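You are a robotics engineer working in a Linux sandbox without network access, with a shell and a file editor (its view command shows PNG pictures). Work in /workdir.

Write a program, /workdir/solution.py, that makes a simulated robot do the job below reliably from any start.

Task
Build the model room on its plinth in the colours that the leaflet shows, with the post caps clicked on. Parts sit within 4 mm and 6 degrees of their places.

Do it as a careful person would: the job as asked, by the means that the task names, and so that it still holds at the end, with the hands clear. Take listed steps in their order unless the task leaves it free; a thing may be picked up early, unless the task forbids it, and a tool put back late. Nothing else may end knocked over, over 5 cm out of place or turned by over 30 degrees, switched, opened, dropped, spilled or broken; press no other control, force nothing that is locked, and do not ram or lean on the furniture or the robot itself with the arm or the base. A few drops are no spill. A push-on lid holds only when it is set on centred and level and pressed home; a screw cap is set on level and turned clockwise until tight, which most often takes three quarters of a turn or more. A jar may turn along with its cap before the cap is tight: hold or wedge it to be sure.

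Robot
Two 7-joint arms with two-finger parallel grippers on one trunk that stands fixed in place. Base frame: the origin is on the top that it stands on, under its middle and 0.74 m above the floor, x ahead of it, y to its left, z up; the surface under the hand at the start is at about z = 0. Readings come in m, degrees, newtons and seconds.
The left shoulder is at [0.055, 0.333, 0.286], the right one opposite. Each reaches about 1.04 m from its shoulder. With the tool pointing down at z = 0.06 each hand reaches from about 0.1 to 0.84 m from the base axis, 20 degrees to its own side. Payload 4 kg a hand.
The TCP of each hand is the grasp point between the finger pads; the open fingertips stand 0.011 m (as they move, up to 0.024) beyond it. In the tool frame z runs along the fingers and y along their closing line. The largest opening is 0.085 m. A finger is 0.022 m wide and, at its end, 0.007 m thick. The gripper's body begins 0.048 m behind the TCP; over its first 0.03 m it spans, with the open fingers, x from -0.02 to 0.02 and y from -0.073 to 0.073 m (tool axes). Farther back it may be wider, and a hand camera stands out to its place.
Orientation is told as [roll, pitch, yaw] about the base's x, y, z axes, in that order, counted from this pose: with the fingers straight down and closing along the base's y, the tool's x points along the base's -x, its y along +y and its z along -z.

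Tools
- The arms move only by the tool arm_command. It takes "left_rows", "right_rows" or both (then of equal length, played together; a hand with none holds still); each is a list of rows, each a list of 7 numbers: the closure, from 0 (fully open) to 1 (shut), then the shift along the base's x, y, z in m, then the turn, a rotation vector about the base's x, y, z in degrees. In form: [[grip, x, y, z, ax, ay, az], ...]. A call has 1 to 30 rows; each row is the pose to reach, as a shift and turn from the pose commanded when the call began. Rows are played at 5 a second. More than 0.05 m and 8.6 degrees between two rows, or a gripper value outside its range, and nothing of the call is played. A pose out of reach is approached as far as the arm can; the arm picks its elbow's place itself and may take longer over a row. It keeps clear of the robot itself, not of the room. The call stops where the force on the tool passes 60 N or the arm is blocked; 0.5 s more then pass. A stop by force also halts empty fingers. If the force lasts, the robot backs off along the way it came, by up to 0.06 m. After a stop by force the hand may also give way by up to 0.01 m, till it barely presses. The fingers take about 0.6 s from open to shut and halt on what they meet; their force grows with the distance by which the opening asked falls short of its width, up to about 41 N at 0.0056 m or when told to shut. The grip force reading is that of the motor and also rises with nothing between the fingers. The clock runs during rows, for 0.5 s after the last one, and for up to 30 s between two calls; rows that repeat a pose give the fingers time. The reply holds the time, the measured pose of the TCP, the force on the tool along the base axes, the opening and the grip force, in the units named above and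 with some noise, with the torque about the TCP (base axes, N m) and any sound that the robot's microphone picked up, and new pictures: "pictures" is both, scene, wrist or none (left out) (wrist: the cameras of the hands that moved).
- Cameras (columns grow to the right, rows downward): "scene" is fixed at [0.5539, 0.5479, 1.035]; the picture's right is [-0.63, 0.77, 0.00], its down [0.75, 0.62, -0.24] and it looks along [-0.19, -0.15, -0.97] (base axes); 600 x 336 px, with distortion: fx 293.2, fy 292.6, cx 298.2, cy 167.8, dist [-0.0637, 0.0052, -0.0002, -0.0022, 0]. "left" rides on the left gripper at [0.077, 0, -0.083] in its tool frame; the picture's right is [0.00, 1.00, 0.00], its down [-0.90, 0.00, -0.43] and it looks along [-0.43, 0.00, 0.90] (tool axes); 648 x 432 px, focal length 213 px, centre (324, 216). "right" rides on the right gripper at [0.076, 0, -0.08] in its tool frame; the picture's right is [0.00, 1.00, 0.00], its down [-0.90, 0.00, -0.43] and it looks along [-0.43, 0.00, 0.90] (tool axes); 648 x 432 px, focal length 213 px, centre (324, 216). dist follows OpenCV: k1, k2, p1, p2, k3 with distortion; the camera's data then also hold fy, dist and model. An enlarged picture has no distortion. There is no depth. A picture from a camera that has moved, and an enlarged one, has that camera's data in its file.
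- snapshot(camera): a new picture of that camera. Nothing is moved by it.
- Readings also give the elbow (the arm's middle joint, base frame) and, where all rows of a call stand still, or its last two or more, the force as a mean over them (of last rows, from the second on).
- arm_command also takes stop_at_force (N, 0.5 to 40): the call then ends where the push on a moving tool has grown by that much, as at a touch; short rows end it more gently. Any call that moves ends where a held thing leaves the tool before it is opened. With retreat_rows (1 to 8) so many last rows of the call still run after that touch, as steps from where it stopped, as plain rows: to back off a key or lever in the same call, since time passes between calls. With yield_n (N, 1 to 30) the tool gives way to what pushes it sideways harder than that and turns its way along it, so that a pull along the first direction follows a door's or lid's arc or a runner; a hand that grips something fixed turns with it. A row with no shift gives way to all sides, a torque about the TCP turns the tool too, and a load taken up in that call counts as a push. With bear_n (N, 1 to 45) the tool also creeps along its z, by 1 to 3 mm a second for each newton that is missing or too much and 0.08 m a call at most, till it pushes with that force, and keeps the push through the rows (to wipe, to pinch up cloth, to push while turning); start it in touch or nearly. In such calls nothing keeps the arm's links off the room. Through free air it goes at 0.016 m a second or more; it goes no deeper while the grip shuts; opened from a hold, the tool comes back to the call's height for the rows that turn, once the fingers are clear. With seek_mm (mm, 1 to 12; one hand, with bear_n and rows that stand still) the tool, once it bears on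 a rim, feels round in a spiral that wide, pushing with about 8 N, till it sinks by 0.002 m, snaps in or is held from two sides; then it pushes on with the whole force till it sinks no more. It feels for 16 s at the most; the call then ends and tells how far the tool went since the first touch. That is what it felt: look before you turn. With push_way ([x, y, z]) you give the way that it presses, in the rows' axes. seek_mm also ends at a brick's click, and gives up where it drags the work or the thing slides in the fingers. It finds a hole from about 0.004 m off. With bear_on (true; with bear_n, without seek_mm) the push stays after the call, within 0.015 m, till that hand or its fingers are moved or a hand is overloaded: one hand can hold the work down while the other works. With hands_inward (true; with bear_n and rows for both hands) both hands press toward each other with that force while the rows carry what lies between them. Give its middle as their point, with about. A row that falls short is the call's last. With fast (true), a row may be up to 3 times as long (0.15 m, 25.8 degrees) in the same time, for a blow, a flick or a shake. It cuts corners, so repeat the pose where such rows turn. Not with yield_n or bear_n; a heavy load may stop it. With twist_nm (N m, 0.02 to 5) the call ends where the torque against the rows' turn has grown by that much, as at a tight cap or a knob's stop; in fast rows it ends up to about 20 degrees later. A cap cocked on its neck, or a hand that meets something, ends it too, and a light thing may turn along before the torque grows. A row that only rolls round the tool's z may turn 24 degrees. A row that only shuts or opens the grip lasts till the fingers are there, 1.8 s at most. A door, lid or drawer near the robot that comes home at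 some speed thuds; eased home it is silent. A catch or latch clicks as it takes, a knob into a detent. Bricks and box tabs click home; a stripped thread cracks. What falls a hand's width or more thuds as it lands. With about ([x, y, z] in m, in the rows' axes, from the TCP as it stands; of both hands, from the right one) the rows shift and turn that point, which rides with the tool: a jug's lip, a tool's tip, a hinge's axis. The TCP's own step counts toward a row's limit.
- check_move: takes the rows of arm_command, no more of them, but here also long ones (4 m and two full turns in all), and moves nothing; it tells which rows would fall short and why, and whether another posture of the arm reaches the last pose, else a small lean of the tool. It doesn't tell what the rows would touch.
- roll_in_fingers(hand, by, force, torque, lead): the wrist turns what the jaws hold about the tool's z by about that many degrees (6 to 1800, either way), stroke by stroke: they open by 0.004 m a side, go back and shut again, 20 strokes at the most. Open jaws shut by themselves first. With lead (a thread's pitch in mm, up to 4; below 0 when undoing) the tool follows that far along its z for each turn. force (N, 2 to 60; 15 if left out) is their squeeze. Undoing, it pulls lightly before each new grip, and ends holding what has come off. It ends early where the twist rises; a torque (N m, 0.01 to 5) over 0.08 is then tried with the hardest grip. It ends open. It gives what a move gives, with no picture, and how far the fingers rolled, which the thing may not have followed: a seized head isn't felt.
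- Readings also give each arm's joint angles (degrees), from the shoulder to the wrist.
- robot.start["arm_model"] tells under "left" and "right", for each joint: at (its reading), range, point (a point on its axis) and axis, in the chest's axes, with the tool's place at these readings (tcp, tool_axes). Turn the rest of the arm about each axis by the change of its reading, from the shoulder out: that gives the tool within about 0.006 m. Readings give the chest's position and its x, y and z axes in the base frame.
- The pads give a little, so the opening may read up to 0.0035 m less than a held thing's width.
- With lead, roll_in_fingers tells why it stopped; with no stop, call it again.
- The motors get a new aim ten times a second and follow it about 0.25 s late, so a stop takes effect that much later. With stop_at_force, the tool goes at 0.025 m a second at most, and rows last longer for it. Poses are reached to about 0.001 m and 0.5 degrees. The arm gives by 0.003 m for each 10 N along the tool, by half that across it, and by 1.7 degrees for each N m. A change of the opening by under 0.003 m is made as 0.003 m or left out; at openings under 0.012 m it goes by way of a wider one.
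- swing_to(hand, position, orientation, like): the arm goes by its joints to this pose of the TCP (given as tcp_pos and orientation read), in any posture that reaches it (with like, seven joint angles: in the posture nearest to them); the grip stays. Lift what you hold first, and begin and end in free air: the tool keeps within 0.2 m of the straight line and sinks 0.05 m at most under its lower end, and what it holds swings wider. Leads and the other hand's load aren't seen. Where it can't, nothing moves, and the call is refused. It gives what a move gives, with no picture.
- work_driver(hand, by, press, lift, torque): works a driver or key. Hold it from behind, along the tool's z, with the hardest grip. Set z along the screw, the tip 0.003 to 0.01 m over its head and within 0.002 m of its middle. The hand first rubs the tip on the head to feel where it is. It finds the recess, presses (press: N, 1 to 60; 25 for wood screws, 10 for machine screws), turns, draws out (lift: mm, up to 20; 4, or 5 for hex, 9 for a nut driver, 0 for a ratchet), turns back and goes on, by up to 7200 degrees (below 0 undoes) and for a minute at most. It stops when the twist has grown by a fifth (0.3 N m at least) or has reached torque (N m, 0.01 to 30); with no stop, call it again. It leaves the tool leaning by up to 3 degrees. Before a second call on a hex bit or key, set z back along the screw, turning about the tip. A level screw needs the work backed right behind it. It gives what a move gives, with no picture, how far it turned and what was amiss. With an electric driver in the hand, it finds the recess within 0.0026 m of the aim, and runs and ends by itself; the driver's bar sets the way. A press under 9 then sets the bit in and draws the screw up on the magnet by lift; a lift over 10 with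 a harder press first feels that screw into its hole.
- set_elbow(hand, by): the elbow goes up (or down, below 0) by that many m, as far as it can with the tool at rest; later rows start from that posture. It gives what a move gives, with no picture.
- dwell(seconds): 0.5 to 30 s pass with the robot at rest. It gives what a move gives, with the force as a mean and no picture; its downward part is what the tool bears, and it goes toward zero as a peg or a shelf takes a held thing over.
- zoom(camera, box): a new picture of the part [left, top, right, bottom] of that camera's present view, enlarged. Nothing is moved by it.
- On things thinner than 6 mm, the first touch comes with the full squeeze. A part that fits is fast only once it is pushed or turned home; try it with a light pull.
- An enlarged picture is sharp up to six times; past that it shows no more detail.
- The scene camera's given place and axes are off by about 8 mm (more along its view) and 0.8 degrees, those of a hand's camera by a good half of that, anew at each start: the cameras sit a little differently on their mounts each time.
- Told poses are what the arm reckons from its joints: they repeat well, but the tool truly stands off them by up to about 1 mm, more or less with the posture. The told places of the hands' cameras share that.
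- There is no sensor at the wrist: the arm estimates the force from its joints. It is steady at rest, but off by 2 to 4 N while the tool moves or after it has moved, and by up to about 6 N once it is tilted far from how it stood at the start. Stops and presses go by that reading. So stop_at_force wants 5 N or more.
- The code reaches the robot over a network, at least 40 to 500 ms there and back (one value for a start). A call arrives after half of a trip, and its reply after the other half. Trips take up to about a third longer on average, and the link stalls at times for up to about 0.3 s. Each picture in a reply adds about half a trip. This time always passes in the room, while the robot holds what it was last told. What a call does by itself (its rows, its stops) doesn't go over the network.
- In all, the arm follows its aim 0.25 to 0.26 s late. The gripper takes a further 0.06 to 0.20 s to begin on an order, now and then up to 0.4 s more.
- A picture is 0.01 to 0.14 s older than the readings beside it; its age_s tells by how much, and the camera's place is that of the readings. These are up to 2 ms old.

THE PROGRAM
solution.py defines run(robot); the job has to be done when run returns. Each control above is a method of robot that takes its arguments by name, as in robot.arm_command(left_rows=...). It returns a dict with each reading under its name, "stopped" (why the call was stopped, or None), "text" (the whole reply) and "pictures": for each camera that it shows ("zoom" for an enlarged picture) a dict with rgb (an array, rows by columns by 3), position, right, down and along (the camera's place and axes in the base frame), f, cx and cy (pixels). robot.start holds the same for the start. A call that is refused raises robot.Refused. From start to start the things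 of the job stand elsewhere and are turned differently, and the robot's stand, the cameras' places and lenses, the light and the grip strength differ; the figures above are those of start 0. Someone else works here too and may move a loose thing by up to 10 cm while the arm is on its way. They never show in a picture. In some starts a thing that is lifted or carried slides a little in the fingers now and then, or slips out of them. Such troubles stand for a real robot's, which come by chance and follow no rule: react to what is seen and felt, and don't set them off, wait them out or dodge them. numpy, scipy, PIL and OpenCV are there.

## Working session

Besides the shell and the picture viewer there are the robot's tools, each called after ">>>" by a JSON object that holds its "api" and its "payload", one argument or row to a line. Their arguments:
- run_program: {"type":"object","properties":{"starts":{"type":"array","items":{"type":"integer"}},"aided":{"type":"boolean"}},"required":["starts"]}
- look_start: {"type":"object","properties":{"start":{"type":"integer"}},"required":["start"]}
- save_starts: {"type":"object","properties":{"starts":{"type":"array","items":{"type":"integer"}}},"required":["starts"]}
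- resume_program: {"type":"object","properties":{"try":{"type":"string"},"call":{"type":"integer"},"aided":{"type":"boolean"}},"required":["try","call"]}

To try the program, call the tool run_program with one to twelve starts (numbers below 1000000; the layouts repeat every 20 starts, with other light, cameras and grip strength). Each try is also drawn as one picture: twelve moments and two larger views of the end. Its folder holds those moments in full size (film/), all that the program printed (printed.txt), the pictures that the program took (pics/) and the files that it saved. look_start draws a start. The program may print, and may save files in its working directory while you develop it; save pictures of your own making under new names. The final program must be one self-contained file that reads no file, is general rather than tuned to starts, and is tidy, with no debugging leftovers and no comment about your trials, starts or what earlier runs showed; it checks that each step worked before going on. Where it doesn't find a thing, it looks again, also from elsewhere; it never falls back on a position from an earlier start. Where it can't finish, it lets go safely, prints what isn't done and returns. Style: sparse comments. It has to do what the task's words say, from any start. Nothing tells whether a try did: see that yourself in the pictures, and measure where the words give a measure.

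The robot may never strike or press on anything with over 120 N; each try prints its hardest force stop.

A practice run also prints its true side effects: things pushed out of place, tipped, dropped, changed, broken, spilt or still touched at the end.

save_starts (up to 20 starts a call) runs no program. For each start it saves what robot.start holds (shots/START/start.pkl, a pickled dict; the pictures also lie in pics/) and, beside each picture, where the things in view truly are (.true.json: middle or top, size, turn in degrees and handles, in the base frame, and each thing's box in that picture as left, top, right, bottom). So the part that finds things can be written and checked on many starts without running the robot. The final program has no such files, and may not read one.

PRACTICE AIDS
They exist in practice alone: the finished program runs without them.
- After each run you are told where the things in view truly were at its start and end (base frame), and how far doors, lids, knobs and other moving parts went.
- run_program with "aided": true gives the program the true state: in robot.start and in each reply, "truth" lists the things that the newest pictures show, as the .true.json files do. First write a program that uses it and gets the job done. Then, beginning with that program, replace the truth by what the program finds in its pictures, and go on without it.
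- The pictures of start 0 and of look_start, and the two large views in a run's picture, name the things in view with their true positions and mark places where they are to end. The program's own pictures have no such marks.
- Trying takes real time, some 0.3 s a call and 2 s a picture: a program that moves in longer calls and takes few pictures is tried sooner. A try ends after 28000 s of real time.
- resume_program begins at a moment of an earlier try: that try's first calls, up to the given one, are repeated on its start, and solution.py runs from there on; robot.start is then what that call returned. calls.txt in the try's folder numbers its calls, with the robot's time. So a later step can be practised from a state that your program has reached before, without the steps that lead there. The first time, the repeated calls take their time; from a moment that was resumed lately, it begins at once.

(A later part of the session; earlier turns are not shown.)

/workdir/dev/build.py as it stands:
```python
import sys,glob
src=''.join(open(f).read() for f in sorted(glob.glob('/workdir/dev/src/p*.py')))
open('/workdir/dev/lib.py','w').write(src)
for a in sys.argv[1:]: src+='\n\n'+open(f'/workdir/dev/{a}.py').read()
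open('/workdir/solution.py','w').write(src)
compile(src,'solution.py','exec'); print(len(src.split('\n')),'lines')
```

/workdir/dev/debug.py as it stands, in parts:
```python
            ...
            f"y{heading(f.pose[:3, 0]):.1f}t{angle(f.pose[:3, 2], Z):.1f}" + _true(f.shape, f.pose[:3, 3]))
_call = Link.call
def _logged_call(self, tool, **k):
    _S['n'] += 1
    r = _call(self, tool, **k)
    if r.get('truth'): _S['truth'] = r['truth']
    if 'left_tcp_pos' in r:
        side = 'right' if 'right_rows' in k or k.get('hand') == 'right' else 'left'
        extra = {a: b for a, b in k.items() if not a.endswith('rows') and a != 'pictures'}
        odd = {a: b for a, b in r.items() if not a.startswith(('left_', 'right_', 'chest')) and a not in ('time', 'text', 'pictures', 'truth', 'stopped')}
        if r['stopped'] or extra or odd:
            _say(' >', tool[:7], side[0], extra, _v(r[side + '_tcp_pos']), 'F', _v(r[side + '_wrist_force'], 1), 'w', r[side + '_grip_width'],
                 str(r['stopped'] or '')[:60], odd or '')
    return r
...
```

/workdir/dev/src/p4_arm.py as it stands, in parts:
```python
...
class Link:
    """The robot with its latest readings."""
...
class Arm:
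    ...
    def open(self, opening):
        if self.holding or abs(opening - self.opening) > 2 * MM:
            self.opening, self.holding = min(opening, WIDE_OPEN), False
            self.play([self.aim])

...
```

```bash
cd /workdir && cat $(ls -d runs/* | tail -1)/log.txt | cut -c1-260 | head -120
```

```text
[1]   > arm_com r {} (359.3,-330.3,330.2) F (-0.2,1.7,-1.7) w 0.0853  {"right joints allow a turn about the tool's z of": [290.0, -50.0]}
[2]   > arm_com l {} (364.7,354.5,269.7) F (-0.2,0.2,2.7) w 0.0853  {"left joints allow a turn about the tool's z of": [260.0, -80.0]}
[4]   > arm_com l {} (364.9,360.1,204.9) F (1.6,-0.3,1.0) w 0.0853  {"left joints allow a turn about the tool's z of": [320.0, -40.0]}
[6]   > arm_com l {} (365.2,360.5,205.0) F (1.7,-0.6,-0.7) w 0.0853  {"left joints allow a turn about the tool's z of": [230.0, -130.0]}
[8]   > arm_com l {} (365.2,359.8,205.1) F (1.4,-1.5,-0.9) w 0.0853  {"left joints allow a turn about the tool's z of": [140.0, -220.0]}
[10]   > arm_com l {} (364.8,359.9,204.8) F (-0.6,-1.9,1.5) w 0.0853  {"left joints allow a turn about the tool's z of": [50.0, -310.0]}
[12]    > arm_com l {} (265.1,100.3,260.4) F (1.1,-1.0,0.1) w 0.0853  {"left joints allow a turn about the tool's z of": [260.0, -170.0]}
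[14]    > arm_com l {} (404.1,130.2,260.3) F (-1.0,-1.9,0.1) w 0.0853  {"left joints allow a turn about the tool's z of": [240.0, -180.0]}
[16]    > arm_com l {} (360.4,265.9,260.2) F (0.5,-1.3,-1.0) w 0.0853  {"left joints allow a turn about the tool's z of": [180.0, -170.0]}
[18]    > arm_com l {} (455.5,370.8,260.1) F (0.6,-1.6,1.4) w 0.0853  {"left joints allow a turn about the tool's z of": [240.0, -180.0]}
[20]    > arm_com l {} (341.9,453.8,259.9) F (-1.1,-1.2,0.0) w 0.0853  {"left joints allow a turn about the tool's z of": [170.0, -170.0]}
[22]    > arm_com l {} (356.6,595.5,260.3) F (1.8,-2.4,1.5) w 0.0853  {"left joints allow a turn about the tool's z of": [240.0, -190.0]}
[24]    > arm_com l {} (214.5,596.0,260.1) F (0.1,0.1,-1.1) w 0.0853  {"left joints allow a turn about the tool's z of": [170.0, -170.0]}
[25]  sweep -> rail/wh1.10(395,591) cap/go1.10(340,535) rail/wh1.10(440,591) cap/go1.07(340,591) cap/go1.07(340,647) dado/gr1.05(403,78) wall/ye1.05(272,89) wall/pi1.04(360,82) dado/bl1.02(447,74) post/wh1.02(280,645) post/wh1.02(280,537) post/wh0.81(282,590) 
[25] set_up -> left plinth(366.2,361.1,0.0)y-137.9 true(366,360,0)y-138t0 cam(-1.6,1.0,1.3)(0.38,0.40,-0.07)
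[25] do =========== post 1 t=40 cpu=16
[26]    > arm_com l {} (280.0,645.0,205.1) F (1.6,-1.8,1.2) w 0.0853  {"left joints allow a turn about the tool's z of": [360.0, -130.0]}
[28]    > arm_com l {} (280.2,645.5,205.0) F (-0.5,-1.2,1.0) w 0.0853  {"left joints allow a turn about the tool's z of": [250.0, -250.0]}
[30]    > arm_com l {} (279.8,645.1,204.9) F (1.4,0.1,0.7) w 0.0853  {"left joints allow a turn about the tool's z of": [130.0, -360.0]}
[31]  inspect -> 
       cap/gol q1.05 s0.89 n168 (339.8,591.0,15.6)y-0.0t0.0 true(340,590,17)y90t0
       post/whi q0.91 s0.71 n294 (279.8,645.3,88.6)y90.0t0.0 true(280,644,89)y90t0
       cap/gol q1.02 s0.88 n114 (339.8,647.2,15.5)y-0.1t0.0 true(340,646,17)y90t0
       post/whi q0.61 s0.47 n257 (284.6,590.2,88.2)y0.4t4.3 true(280,590,89)y90t0
[31]  pick post/whi q0.91 s0.71 n294 (279.8,645.3,88.6)y90.0t0.0 true(280,644,89)y90t0 grip(0,0,44) pitch0 cost0.0 open38
[32]    > arm_com l {} (279.4,645.1,195.5) F (0.9,0.1,2.3) w 0.0375  {"left joints allow a turn about the tool's z of": [280.0, -210.0]}
[34]    > arm_com l {} (278.6,644.1,195.6) F (0.5,-0.4,-0.6) w 0.0375  {"left joints allow a turn about the tool's z of": [280.0, -210.0]}
[35]    > arm_com l {'stop_at_force': 7} (279.0,644.5,132.9) F (-0.5,-0.4,-0.1) w 0.0375  {"left joints allow a turn about the tool's z of": [280.0, -210.0]}
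[36]    > arm_com l {} (279.1,644.6,132.8) F (-0.5,-1.2,1.0) w 0.022  {"left joints allow a turn about the tool's z of": [280.0, -210.0]}
[37]    > arm_com l {} (278.5,644.3,160.6) F (1.4,-0.6,-2.6) w 0.022  {"left joints allow a turn about the tool's z of": [280.0, -210.0]}
[37]  pick -> w0.022
[38]   > arm_com l {} (467.8,355.3,157.8) F (-0.4,-0.5,0.3) w 0.022  {"left joints allow a turn about the tool's z of": [280.0, -200.0]}
[40]  measure_hold -> post/whi q0.67 s0.55 n100 (467.0,356.0,115.0)y-138.1t0.6 true(467,355,114)y42t0 hold(-0.1,-1.1,42.8)(-0.2,-0.6,-0.0) sd(1.02,0.22,1.32)
[41]   > arm_com l {} (468.4,354.5,149.1) F (-0.2,-2.6,0.1) w 0.022  {"left joints allow a turn about the tool's z of": [280.0, -200.0]}
[41]  lower seat(468.2,354.2,128.6) entry(468.2,354.2,144.6) early0
[42]    > arm_com l {'stop_at_force': 12} (469.0,354.6,144.9) F (-0.2,-1.9,1.2) w 0.022 stopped in row 6 (left hand): the force on the tool changed  {"left joints allow a turn about the tool's z of": [280.0, -200.0], 'stopped in row 6 (left hand)': "the force 
[42]  lower -> False true(469,354,101)y42t0
[43]   > arm_com l {} (468.8,354.3,156.8) F (1.2,-1.8,-0.6) w 0.022  {"left joints allow a turn about the tool's z of": [280.0, -200.0]}
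[44]   > arm_com l {} (468.8,354.3,156.7) F (1.1,-1.8,-0.5) w 0.022  {"left joints allow a turn about the tool's z of": [280.0, -200.0]}
[46]  measure_hold -> post/whi q0.67 s0.55 n102 (468.5,355.5,114.0)y-138.0t0.2 true(468,354,113)y42t0 hold(0.1,-1.0,42.7)(-0.2,-0.9,-0.0) sd(0.95,0.20,1.24)
[47]   > arm_com l {} (467.8,354.3,149.6) F (-0.2,-0.3,0.6) w 0.022  {"left joints allow a turn about the tool's z of": [280.0, -200.0]}
[47]  lower seat(468.0,354.0,128.5) entry(468.0,354.0,144.5) early0
[48]    > arm_com l {'stop_at_force': 12} (468.2,353.6,144.1) F (0.2,-0.8,-1.0) w 0.022 stopped in row 7 (left hand): the force on the tool changed  {"left joints allow a turn about the tool's z of": [280.0, -200.0], 'stopped in row 7 (left hand)': "the force 
[48]  lower -> False true(468,354,101)y42t1
[49]   > arm_com l {} (467.4,353.4,156.5) F (0.6,-1.1,-2.2) w 0.022  {"left joints allow a turn about the tool's z of": [280.0, -200.0]}
[50]   > arm_com l {} (468.6,354.9,156.4) F (-0.1,-1.8,-3.0) w 0.022  {"left joints allow a turn about the tool's z of": [280.0, -200.0]}
[52]  measure_hold -> post/whi q0.67 s0.56 n98 (468.0,356.1,113.7)y-138.0t0.2 true(468,355,113)y42t1 hold(-0.4,-1.0,42.7)(-0.2,-1.0,-0.0) sd(0.95,0.21,1.24)
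[53]   > arm_com l {} (468.7,352.8,149.5) F (0.4,-1.1,0.8) w 0.022  {"left joints allow a turn about the tool's z of": [280.0, -200.0]}
[53]  lower seat(468.7,353.4,128.3) entry(468.7,353.4,144.3) early0
[54]    > arm_com l {'stop_at_force': 12} (468.8,354.2,144.3) F (-0.3,0.2,2.5) w 0.022 stopped in row 8 (left hand): the force on the tool changed  {"left joints allow a turn about the tool's z of": [280.0, -200.0], 'stopped in row 8 (left hand)': "the force o
[54]  lower -> False true(468,354,101)y42t0
[55]   > arm_com l {} (468.8,353.8,157.0) F (0.8,-2.1,-0.1) w 0.022  {"left joints allow a turn about the tool's z of": [280.0, -200.0]}
[56]   > arm_com l {} (467.4,354.7,156.2) F (-2.6,-1.1,-1.4) w 0.022  {"left joints allow a turn about the tool's z of": [280.0, -200.0]}
[58]  measure_hold -> post/whi q0.71 s0.59 n116 (467.2,355.6,113.3)y-138.0t0.3 true(467,355,113)y42t0 hold(-0.2,-0.8,42.9)(0.0,-1.1,-0.0) sd(0.78,0.19,1.04)
[59]   > arm_com l {} (466.8,354.5,149.0) F (-1.2,-1.2,-0.9) w 0.022  {"left joints allow a turn about the tool's z of": [280.0, -200.0]}
[59]  lower seat(467.0,355.0,128.5) entry(467.0,355.0,144.5) early0
[60]    > arm_com l {'stop_at_force': 12} (467.5,354.6,127.6) F (-0.9,1.0,10.1) w 0.022  {"left joints allow a turn about the tool's z of": [280.0, -200.0]}
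[60]  lower -> True true(468,354,84)y42t0
[61]   > arm_com l {} (467.3,354.6,127.5) F (-0.3,-0.5,-0.3) w 0.0312  {"left joints allow a turn about the tool's z of": [280.0, -200.0]}
[62]   > arm_com l {} (467.2,355.6,168.4) F (0.3,1.1,-1.0) w 0.0312  {"left joints allow a turn about the tool's z of": [280.0, -200.0]}
[63]    > arm_com l {} (467.7,354.7,205.1) F (-1.5,-0.3,-0.7) w 0.0312  {"left joints allow a turn about the tool's z of": [300.0, -180.0]}
[65]    > arm_com l {} (468.0,355.4,205.0) F (-0.7,-1.4,0.3) w 0.0312  {"left joints allow a turn about the tool's z of": [180.0, -300.0]}
[66]  check -> post/whi q0.84 s0.63 n188 (467.8,355.9,84.2)y-137.2t0.2 true(468,355,84)y42t0 off(-0.5,-0.4,-1.4) pl(366.1,360.6) true(366,360,0)y-138t0
[66] do =========== post 2 t=111 cpu=22
[67]    > arm_com l {} (279.3,537.3,204.9) F (1.8,-2.3,0.0) w 0.0312  {"left joints allow a turn about the tool's z of": [150.0, -290.0]}
[69]    > arm_com l {} (279.8,537.3,204.3) F (-0.2,-0.2,0.5) w 0.0312  {"left joints allow a turn about the tool's z of": [260.0, -180.0]}
[71]    > arm_com l {} (280.7,537.0,204.9) F (-1.2,-2.2,1.8) w 0.0312  {"left joints allow a turn about the tool's z of": [300.0, -60.0]}
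[72]  inspect -> 
       cap/gol q1.02 s0.87 n134 (339.9,591.4,15.9)y0.0t0.0 true(340,590,17)y90t0
       cap/gol q1.05 s0.91 n123 (340.0,535.1,16.0)y-0.0t0.0 true(340,534,17)y90t0
       post/whi q0.90 s0.71 n279 (279.8,537.2,88.8)y90.2t0.0 true(280,536,89)y90t0
       post/whi q0.58 s0.46 n202 (287.9,591.4,91.6)y0.5t7.2 true(280,590,89)y90t0
[72]  pick post/whi q0.90 s0.71 n279 (279.8,537.2,88.8)y90.2t0.0 true(280,536,89)y90t0 grip(0,0,44) pitch0 cost0.0 open38
[73]    > arm_com l {} (279.4,537.6,195.5) F (0.0,-2.0,1.7) w 0.038  {"left joints allow a turn about the tool's z of": [310.0, -130.0]}
[75]    > arm_com l {} (279.5,536.3,195.8) F (0.3,-0.4,2.0) w 0.038  {"left joints allow a turn about the tool's z of": [310.0, -130.0]}
[76]    > arm_com l {'stop_at_force': 7} (279.2,536.6,132.9) F (1.0,-1.7,3.1) w 0.038  {"left joints allow a turn about the tool's z of": [310.0, -220.0]}
[77]    > arm_com l {} (279.1,536.5,132.8) F (1.1,-1.7,3.1) w 0.022  {"left joints allow a turn about the tool's z of": [310.0, -220.0]}
[78]    > arm_com l {} (278.8,536.3,160.9) F (-0.3,-3.1,-0.8) w 0.022  {"left joints allow a turn about the tool's z of": [310.0, -140.0]}
[78]  pick -> w0.022
[79]   > arm_com l {} (360.6,258.7,157.1) F (0.9,-0.7,0.2) w 0.022  {"left joints allow a turn about the tool's z of": [320.0, -120.0]}
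[81]  measure_hold -> post/whi q0.75 s0.65 n112 (360.0,259.4,113.6)y-137.9t0.4 true(360,258,114)y42t1 hold(-0.0,-1.1,43.5)(-0.2,-0.2,-0.0) sd(0.80,0.17,1.01)
[82]   > arm_com l {} (361.1,258.5,149.9) F (1.2,-1.7,-0.7) w 0.022  {"left joints allow a turn about the tool's z of": [320.0, -120.0]}
[82]  lower seat(361.7,258.3,128.9) entry(361.7,258.3,144.9) early0
[83]    > arm_com l {'stop_at_force': 12} (362.1,259.0,144.5) F (-0.3,0.0,2.1) w 0.022 stopped in row 7 (left hand): the force on the tool changed  {"left joints allow a turn about the tool's z of": [320.0, -120.0], 'stopped in row 7 (left hand)': "the force o
[83]  lower -> False true(361,258,101)y42t0
[84]   > arm_com l {} (362.0,258.4,156.7) F (0.1,-0.6,-2.8) w 0.022  {"left joints allow a turn about the tool's z of": [320.0, -120.0]}
[85]   > arm_com l {} (361.6,258.5,156.3) F (-0.2,-0.8,-2.8) w 0.022  {"left joints allow a turn about the tool's z of": [320.0, -120.0]}
[87]  measure_hold -> post/whi q0.71 s0.60 n102 (361.3,259.7,113.6)y-137.8t0.2 true(361,259,113)y42t0 hold(0.3,-0.9,42.7)(-0.2,-0.5,-0.0) sd(0.88,0.18,1.13)
[88]   > arm_com l {} (360.9,258.2,149.2) F (-0.7,0.4,1.2) w 0.022  {"left joints allow a turn about the tool's z of": [320.0, -120.0]}
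[88]  lower seat(361.0,257.9,128.4) entry(361.0,257.9,144.4) early0
[89]    > arm_com l {'stop_at_force': 12} (361.5,257.8,144.4) F (-0.6,-1.9,1.2) w 0.022 stopped in row 6 (left hand): the force on the tool changed  {"left joints allow a turn about the tool's z of": [320.0, -120.0], 'stopped in row 6 (left hand)': "the force 
[89]  lower -> False true(361,258,101)y42t0
[90]   > arm_com l {} (360.5,257.8,156.2) F (-0.2,-2.2,-2.2) w 0.022  {"left joints allow a turn about the tool's z of": [320.0, -120.0]}
[91]   > arm_com l {} (361.6,257.8,156.3) F (1.0,-1.8,-0.4) w 0.022  {"left joints allow a turn about the tool's z of": [320.0, -120.0]}
[93]  measure_hold -> post/whi q0.74 s0.64 n118 (361.0,258.7,112.7)y-138.1t0.3 true(361,258,113)y42t0 hold(-0.3,-1.1,43.6)(-0.1,-0.3,-0.0) sd(0.75,0.17,0.96)
[94]   > arm_com l {} (361.9,256.7,150.4) F (-0.8,0.3,0.8) w 0.022  {"left joints allow a turn about the tool's z of": [320.0, -120.0]}
[94]  lower seat(362.2,257.5,129.3) entry(362.2,257.5,145.3) early0
[95]    > arm_com l {'stop_at_force': 12} (361.9,257.2,144.1) F (-1.1,-0.7,1.1) w 0.022 stopped in row 7 (left hand): the force on the tool changed  {"left joints allow a turn about the tool's z of": [320.0, -210.0], 'stopped in row 7 (left hand)': "the force 
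[95]  lower -> False true(361,257,101)y42t1
[96]   > arm_com l {} (362.3,257.2,157.6) F (1.3,-2.0,-0.9) w 0.022  {"left joints allow a turn about the tool's z of": [320.0, -120.0]}
[97]   > arm_com l {} (361.2,258.7,156.9) F (-0.1,-2.1,-1.0) w 0.022  {"left joints allow a turn about the tool's z of": [320.0, -120.0]}
[99]  measure_hold -> post/whi q0.71 s0.60 n102 (361.1,259.9,114.2)y-138.2t0.0 true(361,259,114)y42t0 hold(0.2,-1.0,42.7)(0.0,-0.7,-0.0) sd(0.89,0.19,1.13)
[100]   > arm_com l {} (360.0,258.2,149.8) F (0.1,-0.6,1.2) w 0.022  {"left joints allow a turn about the tool's z of": [320.0, -120.0]}
[100]  lower seat(360.1,258.7,128.4) entry(360.1,258.7,144.4) early0
[101]    > arm_com l {'stop_at_force': 12} (361.2,258.1,143.8) F (1.7,-2.4,1.6) w 0.022 stopped in row 6 (left hand): the force on the tool changed  {"left joints allow a turn about the tool's z of": [320.0, -120.0], 'stopped in row 6 (left hand)': "the force 
[101]  lower -> False true(361,258,101)y42t0
[102]   > arm_com l {} (360.0,258.6,156.7) F (0.2,-1.7,-1.5) w 0.022  {"left joints allow a turn about the tool's z of": [320.0, -120.0]}
[103]   > arm_com l {} (361.3,257.6,156.6) F (0.3,-0.1,-2.1) w 0.022  {"left joints allow a turn about the tool's z of": [320.0, -120.0]}
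[105]  measure_hold -> post/whi q0.74 s0.64 n118 (360.8,258.3,113.3)y-137.8t0.1 true(361,258,113)y42t0 hold(-0.4,-1.0,43.3)(0.0,-0.6,-0.0) sd(0.74,0.17,0.96)
[106]   > arm_com l {} (360.7,257.5,150.3) F (1.2,-0.9,1.0) w 0.022  {"left joints allow a turn about the tool's z of": [320.0, -120.0]}
[106]  lower seat(360.6,257.5,129.1) entry(360.6,257.5,145.1) early0
[107]    > arm_com l {'stop_at_force': 12} (361.0,257.8,127.5) F (-2.3,0.6,9.5) w 0.022  {"left joints allow a turn about the tool's z of": [320.0, -210.0]}
[107]  lower -> True true(361,258,84)y42t0
[108]   > arm_com l {} (360.8,257.8,127.4) F (-1.5,0.1,1.9) w 0.0312  {"left joints allow a turn about the tool's z of": [320.0, -210.0]}
[109]   > arm_com l {} (360.2,257.7,169.3) F (0.1,-2.1,-2.7) w 0.0312  {"left joints allow a turn about the tool's z of": [320.0, -120.0]}
[110]    > arm_com l {} (361.3,259.3,204.3) F (1.5,-1.2,-1.5) w 0.0312  {"left joints allow a turn about the tool's z of": [320.0, -110.0]}
[112]    > arm_com l {} (361.0,259.1,204.6) F (-0.6,-2.8,-1.0) w 0.0312  {"left joints allow a turn about the tool's z of": [200.0, -230.0]}
[113]  check -> post/whi q0.95 s0.76 n132 (361.2,259.4,84.3)y-137.5t0.1 true(361,258,84)y42t0 off(-0.6,-0.1,-1.6) pl(366.3,360.7) true(366,360,0)y-138t0
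[113] do =========== post 3 t=171 cpu=26
[114]    > arm_com l {} (281.8,589.7,204.8) F (-0.7,-1.5,-0.2) w 0.0312  {"left joints allow a turn about the tool's z of": [140.0, -290.0]}
```

```bash
cd /workdir && python3 - <<'E'
p='dev/debug.py'
s=open(p).read()
s=s.replace("if not a.startswith(('left_', 'right_', 'chest'))","if not a.startswith(('left', 'right', 'chest', 'stopped'))")
s=s.replace("str(r['stopped'] or '')[:60]","_short(r['stopped'])")
s=s.replace("_call = Link.call","def _short(t):\n    t = str(t or '')\n    return 'TOUCH' if 'as much as was asked' in t else t[:110]\n_call = Link.call")
s=s.replace("tool[:7], side[0], extra,","tool[:3], side[0], ' '.join(f'{a[:4]}={b}' for a, b in extra.items()),")
open(p,'w').write(s)
E
sed -n '120,$p' runs/014_start4/log.txt | sed -E "s/\{\"left joints allow[^]]*\],? ?//; s/'stopped in row.*//; s/stopped in row [0-9]+ \(left hand\): the force on the tool changed/TOUCH/" | grep -v "arm_com l {} .*  }$" | grep -v '^       ' | cut -c1-210 | awk 'NR>22' | head -90
```

```text
[161]    > arm_com l {'stop_at_force': 9} (418.0,410.2,88.7) F (-1.5,-0.6,0.9) w 0.006  }
[161]  lower -> True true(418,410,69)y132t0
[167]  check -> dado/blu q1.15 s0.92 n164 (421.6,413.5,43.7)y-51.5t1.6 true(420,415,43)y128t0 off(-4.2,-0.2,0.4) pl(365.3,362.2) true(366,360,0)y-138t0
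[167] do =========== green dado panel t=272 cpu=36
[173]    > set_elb l {'hand': 'left', 'by': 0.08370140113389757} (402.8,77.4,204.9) F (-0.6,0.2,-0.1) w 0.0147  
[174]  inspect -> 
[174]  pick dado/gre q1.07 s0.80 n324 (401.3,77.5,28.3)y-94.8t3.1 true(402,77,29)y85t0 grip(0,0,29) pitch0 cost2.5 open14
[178]    > arm_com l {'stop_at_force': 7} (403.3,76.7,57.4) F (-0.6,-1.3,0.9) w 0.0147  }
[180]  pick -> w0.006
[183]  measure_hold -> dado/gre q1.09 s0.90 n102 (413.9,311.3,190.0)y-137.9t0.7 true(414,310,192)y-138t1 hold(0.7,-1.0,30.3)(-0.1,0.3,-0.1) sd(0.44,0.20,3.24)
[183]  measure_posts -> (-71.9,71.9,148.7) (71.3,71.8,148.4)
[186]  measure_hold -> dado/gre q1.10 s0.92 n104 (414.6,307.9,191.5)y-137.9t0.2 true(415,307,193)y-138t0 hold(0.5,-1.0,30.3)(-0.1,0.3,-0.1) sd(0.43,0.20,3.04)
[186]  measure_posts -> (-71.8,71.8,148.7) (71.3,71.9,148.4)
[187]  lower seat(414.7,306.6,74.1) entry(414.5,306.8,210.1) early0.016
[188]    > arm_com l {'stop_at_force': 9} (414.7,306.7,191.9) F (-0.7,-0.3,1.2) w 0.006  }
[189]    > arm_com l {'stop_at_force': 9} (415.0,306.3,90.0) F (-0.5,-2.2,2.4) w 0.006  }
[189]  lower -> True true(415,306,62)y-138t0
[195]  check -> dado/gre q1.18 s0.92 n83 (414.7,307.3,41.0)y-137.8t0.5 true(415,306,43)y-138t0 off(-0.1,0.5,-2.7) pl(366.1,361.2) true(366,360,0)y-138t0
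[195] do =========== left dado rail t=323 cpu=40
[201]  inspect -> 
[201]  pick rail/whi q1.16 s0.89 n351 (394.6,591.2,13.7)y-89.9t0.0 true(395,590,15)y90t0 grip(0,0,21) pitch0 cost0.9 open28
[205]    > arm_com l {'stop_at_force': 7} (394.0,589.6,34.9) F (-1.0,-2.7,0.2) w 0.028  }
[207]  pick -> w0.012
[210]  measure_hold -> rail/whi q0.97 s0.80 n138 (419.1,410.7,177.2)y132.0t0.6 true(419,410,177)y-48t0 hold(0.2,-0.7,21.3)(-0.0,-0.5,-0.1) sd(0.35,0.14,1.36)
[210]  measure_posts -> (-72.3,74.4,148.6) (-72.1,-75.2,148.8)
[211]  lower seat(417.2,410.5,93.0) entry(417.0,410.9,187.0) early0
[212]    > arm_com l {'stop_at_force': 9} (417.4,410.6,169.0) F (-0.6,0.0,1.4) w 0.012  }
[213]    > arm_com l {'stop_at_force': 9} (418.0,411.0,92.1) F (1.8,-2.2,3.7) w 0.012  }
[213]  lower -> True true(418,410,71)y-48t0
[219]  check -> rail/whi q0.94 s0.80 n208 (418.7,410.4,72.1)y-47.9t1.0 true(418,410,71)y-48t4 off(-0.2,-1.6,0.7) pl(366.3,361.0) true(366,360,0)y-138t0
[219] do =========== right dado rail t=368 cpu=44
[225]  inspect -> 
[225]  pick rail/whi q1.16 s0.89 n351 (439.2,591.4,14.2)y-89.9t0.0 true(439,590,15)y90t0 grip(0,0,19) pitch0 cost0.3 open28
[230]    > arm_com l {'stop_at_force': 7} (438.3,590.2,33.7) F (0.2,-0.9,0.6) w 0.028  }
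[232]  pick -> w0.012
[235]  measure_hold -> rail/whi q0.91 s0.70 n140 (414.6,307.3,175.0)y-138.8t0.4 true(415,306,175)y41t0 hold(0.1,-0.9,21.2)(-0.0,0.1,-0.1) sd(0.43,0.14,1.50)
[235]  measure_posts -> (-72.3,73.9,148.7) (71.3,71.9,148.4)
[236]  lower seat(413.1,308.4,92.3) entry(413.9,307.9,186.3) early0
[237]    > arm_com l {'stop_at_force': 9} (414.2,307.3,170.3) F (0.9,-0.4,6.1) w 0.012  }
[238]    > arm_com l {'stop_at_force': 9} (413.6,307.1,115.7) F (-0.1,-1.5,-2.3) w 0.012 TOUCH 
[238]  lower -> False true(413,307,98)y41t22
[242]  measure_hold -> rail/whi q0.68 s0.65 n104 (413.7,307.9,185.5)y-139.1t0.8 true(414,308,180)y41t23 hold(-0.5,0.0,12.6)(-0.0,0.8,0.2) sd(0.47,0.20,2.75)
[242]  measure_posts -> (-72.1,73.8,148.7) (71.3,71.9,148.4)
[243]  lower seat(413.3,309.5,83.6) entry(414.1,309.0,177.6) early0
[244]    > arm_com l {'stop_at_force': 9} (413.6,308.7,159.4) F (-0.7,-0.9,1.4) w 0.012  }
[245]    > arm_com l {'stop_at_force': 9} (415.6,310.4,93.5) F (2.4,-0.2,-0.2) w 0.012 TOUCH 
[245]  lower -> True true(414,309,78)y42t4
[251]  check -> rail/whi q0.95 s0.70 n181 (413.7,309.9,76.0)y-138.7t4.7 true(415,309,78)y42t4 off(-1.2,-0.1,5.0) pl(364.8,362.6) true(366,360,0)y-138t0
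[251] do =========== pink clock wall t=426 cpu=47
[257]  inspect -> 
[257]  pick wall/pin q0.98 s0.72 n351 (356.9,80.8,42.2)y85.2t0.0 true(357,80,42)y85t0 grip(0,0,28) pitch0 cost0.6 open22
[262]    > arm_com l {'stop_at_force': 7} (357.0,80.5,70.4) F (0.0,0.0,1.1) w 0.0208  }
[264]  pick -> w0.006
[267]  measure_hold -> wall/pin q1.01 s0.83 n80 (418.1,411.5,203.2)y132.3t0.3 true(418,410,203)y132t0 hold(0.1,-0.6,28.6)(-0.1,-0.1,-0.1) sd(0.49,0.37,3.41)
[267]  measure_posts -> (-71.8,74.5,148.7) (-72.1,-75.2,148.8)
[268]  lower seat(418.6,408.9,141.3) entry(418.3,409.1,221.3) early0
[269]    > arm_com l {'stop_at_force': 9} (419.1,408.7,205.9) F (-2.0,0.2,4.8) w 0.006  }
[270]    > arm_com l {'stop_at_force': 9} (418.5,409.3,155.3) F (-1.1,-0.7,1.4) w 0.006 TOUCH 
[270]  lower -> True true(421,406,134)y132t43
[276]  check -> wall/pin q0.35 s0.40 n222 (418.5,408.5,112.9)y-48.7t1.6 true(443,433,32)y-166t94 off(1.1,0.1,0.3) pl(366.0,361.3) true(366,360,0)y-138t0
[276] do =========== yellow window wall t=472 cpu=50
[282]  inspect -> 
[282]  pick wall/yel q1.01 s0.75 n345 (268.8,88.4,41.6)y85.3t1.2 true(269,88,42)y85t0 grip(0,0,28) pitch0 cost0.6 open22
[286]    > arm_com l {'stop_at_force': 7} (269.6,87.1,69.1) F (-1.7,-0.5,1.3) w 0.022  }
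[288]  pick -> w0.006
[291]  measure_hold -> wall/yel q1.09 s0.91 n80 (414.4,307.9,204.2)y-139.0t1.1 true(415,307,204)y-139t1 hold(0.3,-0.7,28.5)(-0.1,0.8,-0.1) sd(0.49,0.32,3.05)
[291]  measure_posts -> (-71.4,74.8,148.7) (71.3,71.9,148.4)
[292]  lower seat(415.0,306.9,141.3) entry(415.9,305.8,221.3) early0
[293]    > arm_com l {'stop_at_force': 9} (415.8,305.5,203.0) F (-0.1,-1.9,-0.6) w 0.006  }
[294]    > arm_com l {'stop_at_force': 9} (415.4,307.4,140.3) F (0.3,-0.3,4.1) w 0.006  }
[294]  lower -> True true(415,307,112)y-138t0
[300]  check -> wall/yel q1.16 s0.89 n81 (414.6,308.0,110.9)y-138.1t0.5 true(415,307,112)y-138t0 off(-0.5,-0.3,-1.9) pl(366.5,361.2) true(366,360,0)y-138t0
[300] do =========== post cap 1 t=515 cpu=51
[306]  inspect -> 
[306]  pick cap/gol q1.05 s0.91 n144 (338.5,534.7,15.2)y-0.0t0.0 true(339,534,17)y90t0 grip(0,0,19) pitch0 cost0.9 open40
[308]    > set_elb l {'hand': 'left', 'by': 0.05471839504852882} (338.3,535.0,57.9) F (0.6,-0.8,1.6) w 0.04  
[311]    > arm_com l {'stop_at_force': 7} (338.6,534.1,34.6) F (-1.1,-2.0,2.1) w 0.04  }
[313]  pick -> w0.0235
[317]  measure_hold -> cap/gol q1.09 s0.91 n64 (469.3,353.9,180.9)y131.8t0.3 true(469,353,181)y-124t0 hold(-1.0,-0.2,17.8)(0.0,-0.4,-0.0) sd(0.72,0.23,1.01)
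[317]  measure_posts -> (-72.0,74.3,148.7)
[318]  lower seat(469.4,353.2,177.3) entry(469.4,353.2,185.3) early0
[319]    > arm_com l {'stop_at_force': 8} (469.7,353.0,182.4) F (0.0,-0.3,2.3) w 0.0235 TOUCH  
[320]    > arm_com l {'bear_n': 30, 'push_way': [0, 0, -1]} (472.8,353.2,175.0) F (-2.5,-3.4,27.7) w 0.0235  }
[320]  lower -> True true(473,353,164)y-124t4
[326]  check -> cap/gol q0.89 s0.72 n120 (471.5,357.2,157.7)y-137.8t1.3 true(472,356,158)y-128t2 off(-3.9,1.7,-1.8) pl(366.0,361.2) true(366,360,0)y-138t0
[326] do =========== post cap 2 t=561 cpu=54
[332]  inspect -> 
[332]  pick cap/gol q1.04 s0.90 n144 (338.3,647.0,15.7)y0.0t0.0 true(339,646,17)y90t0 grip(0,0,19) pitch0 cost0.9 open40
[336]    > arm_com l {'stop_at_force': 7} (337.9,647.4,34.4) F (-1.0,-1.5,2.3) w 0.0405  }
[338]  pick -> w0.024
```

```bash
cd /workdir && wc -l dev/src/*.py dev/*.py
```

```text
   178 dev/src/p1_geometry.py
   158 dev/src/p2_parts.py
   395 dev/src/p3_vision.py
   194 dev/src/p4_arm.py
   125 dev/src/p5_plan.py
   219 dev/src/p6_job.py
   196 dev/src/p7_build.py
    37 dev/base.py
     6 dev/build.py
    41 dev/collect.py
    61 dev/data.py
    85 dev/debug.py
  1465 dev/lib.py
    12 dev/mont.py
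    21 dev/rect.py
    17 dev/sheet.py
    11 dev/t1.py
    17 dev/t2.py
    37 dev/t3.py
    20 dev/t4.py
    21 dev/t5.py
    19 dev/t6.py
     3 dev/t7.py
    14 dev/tab.py
  3352 total
```

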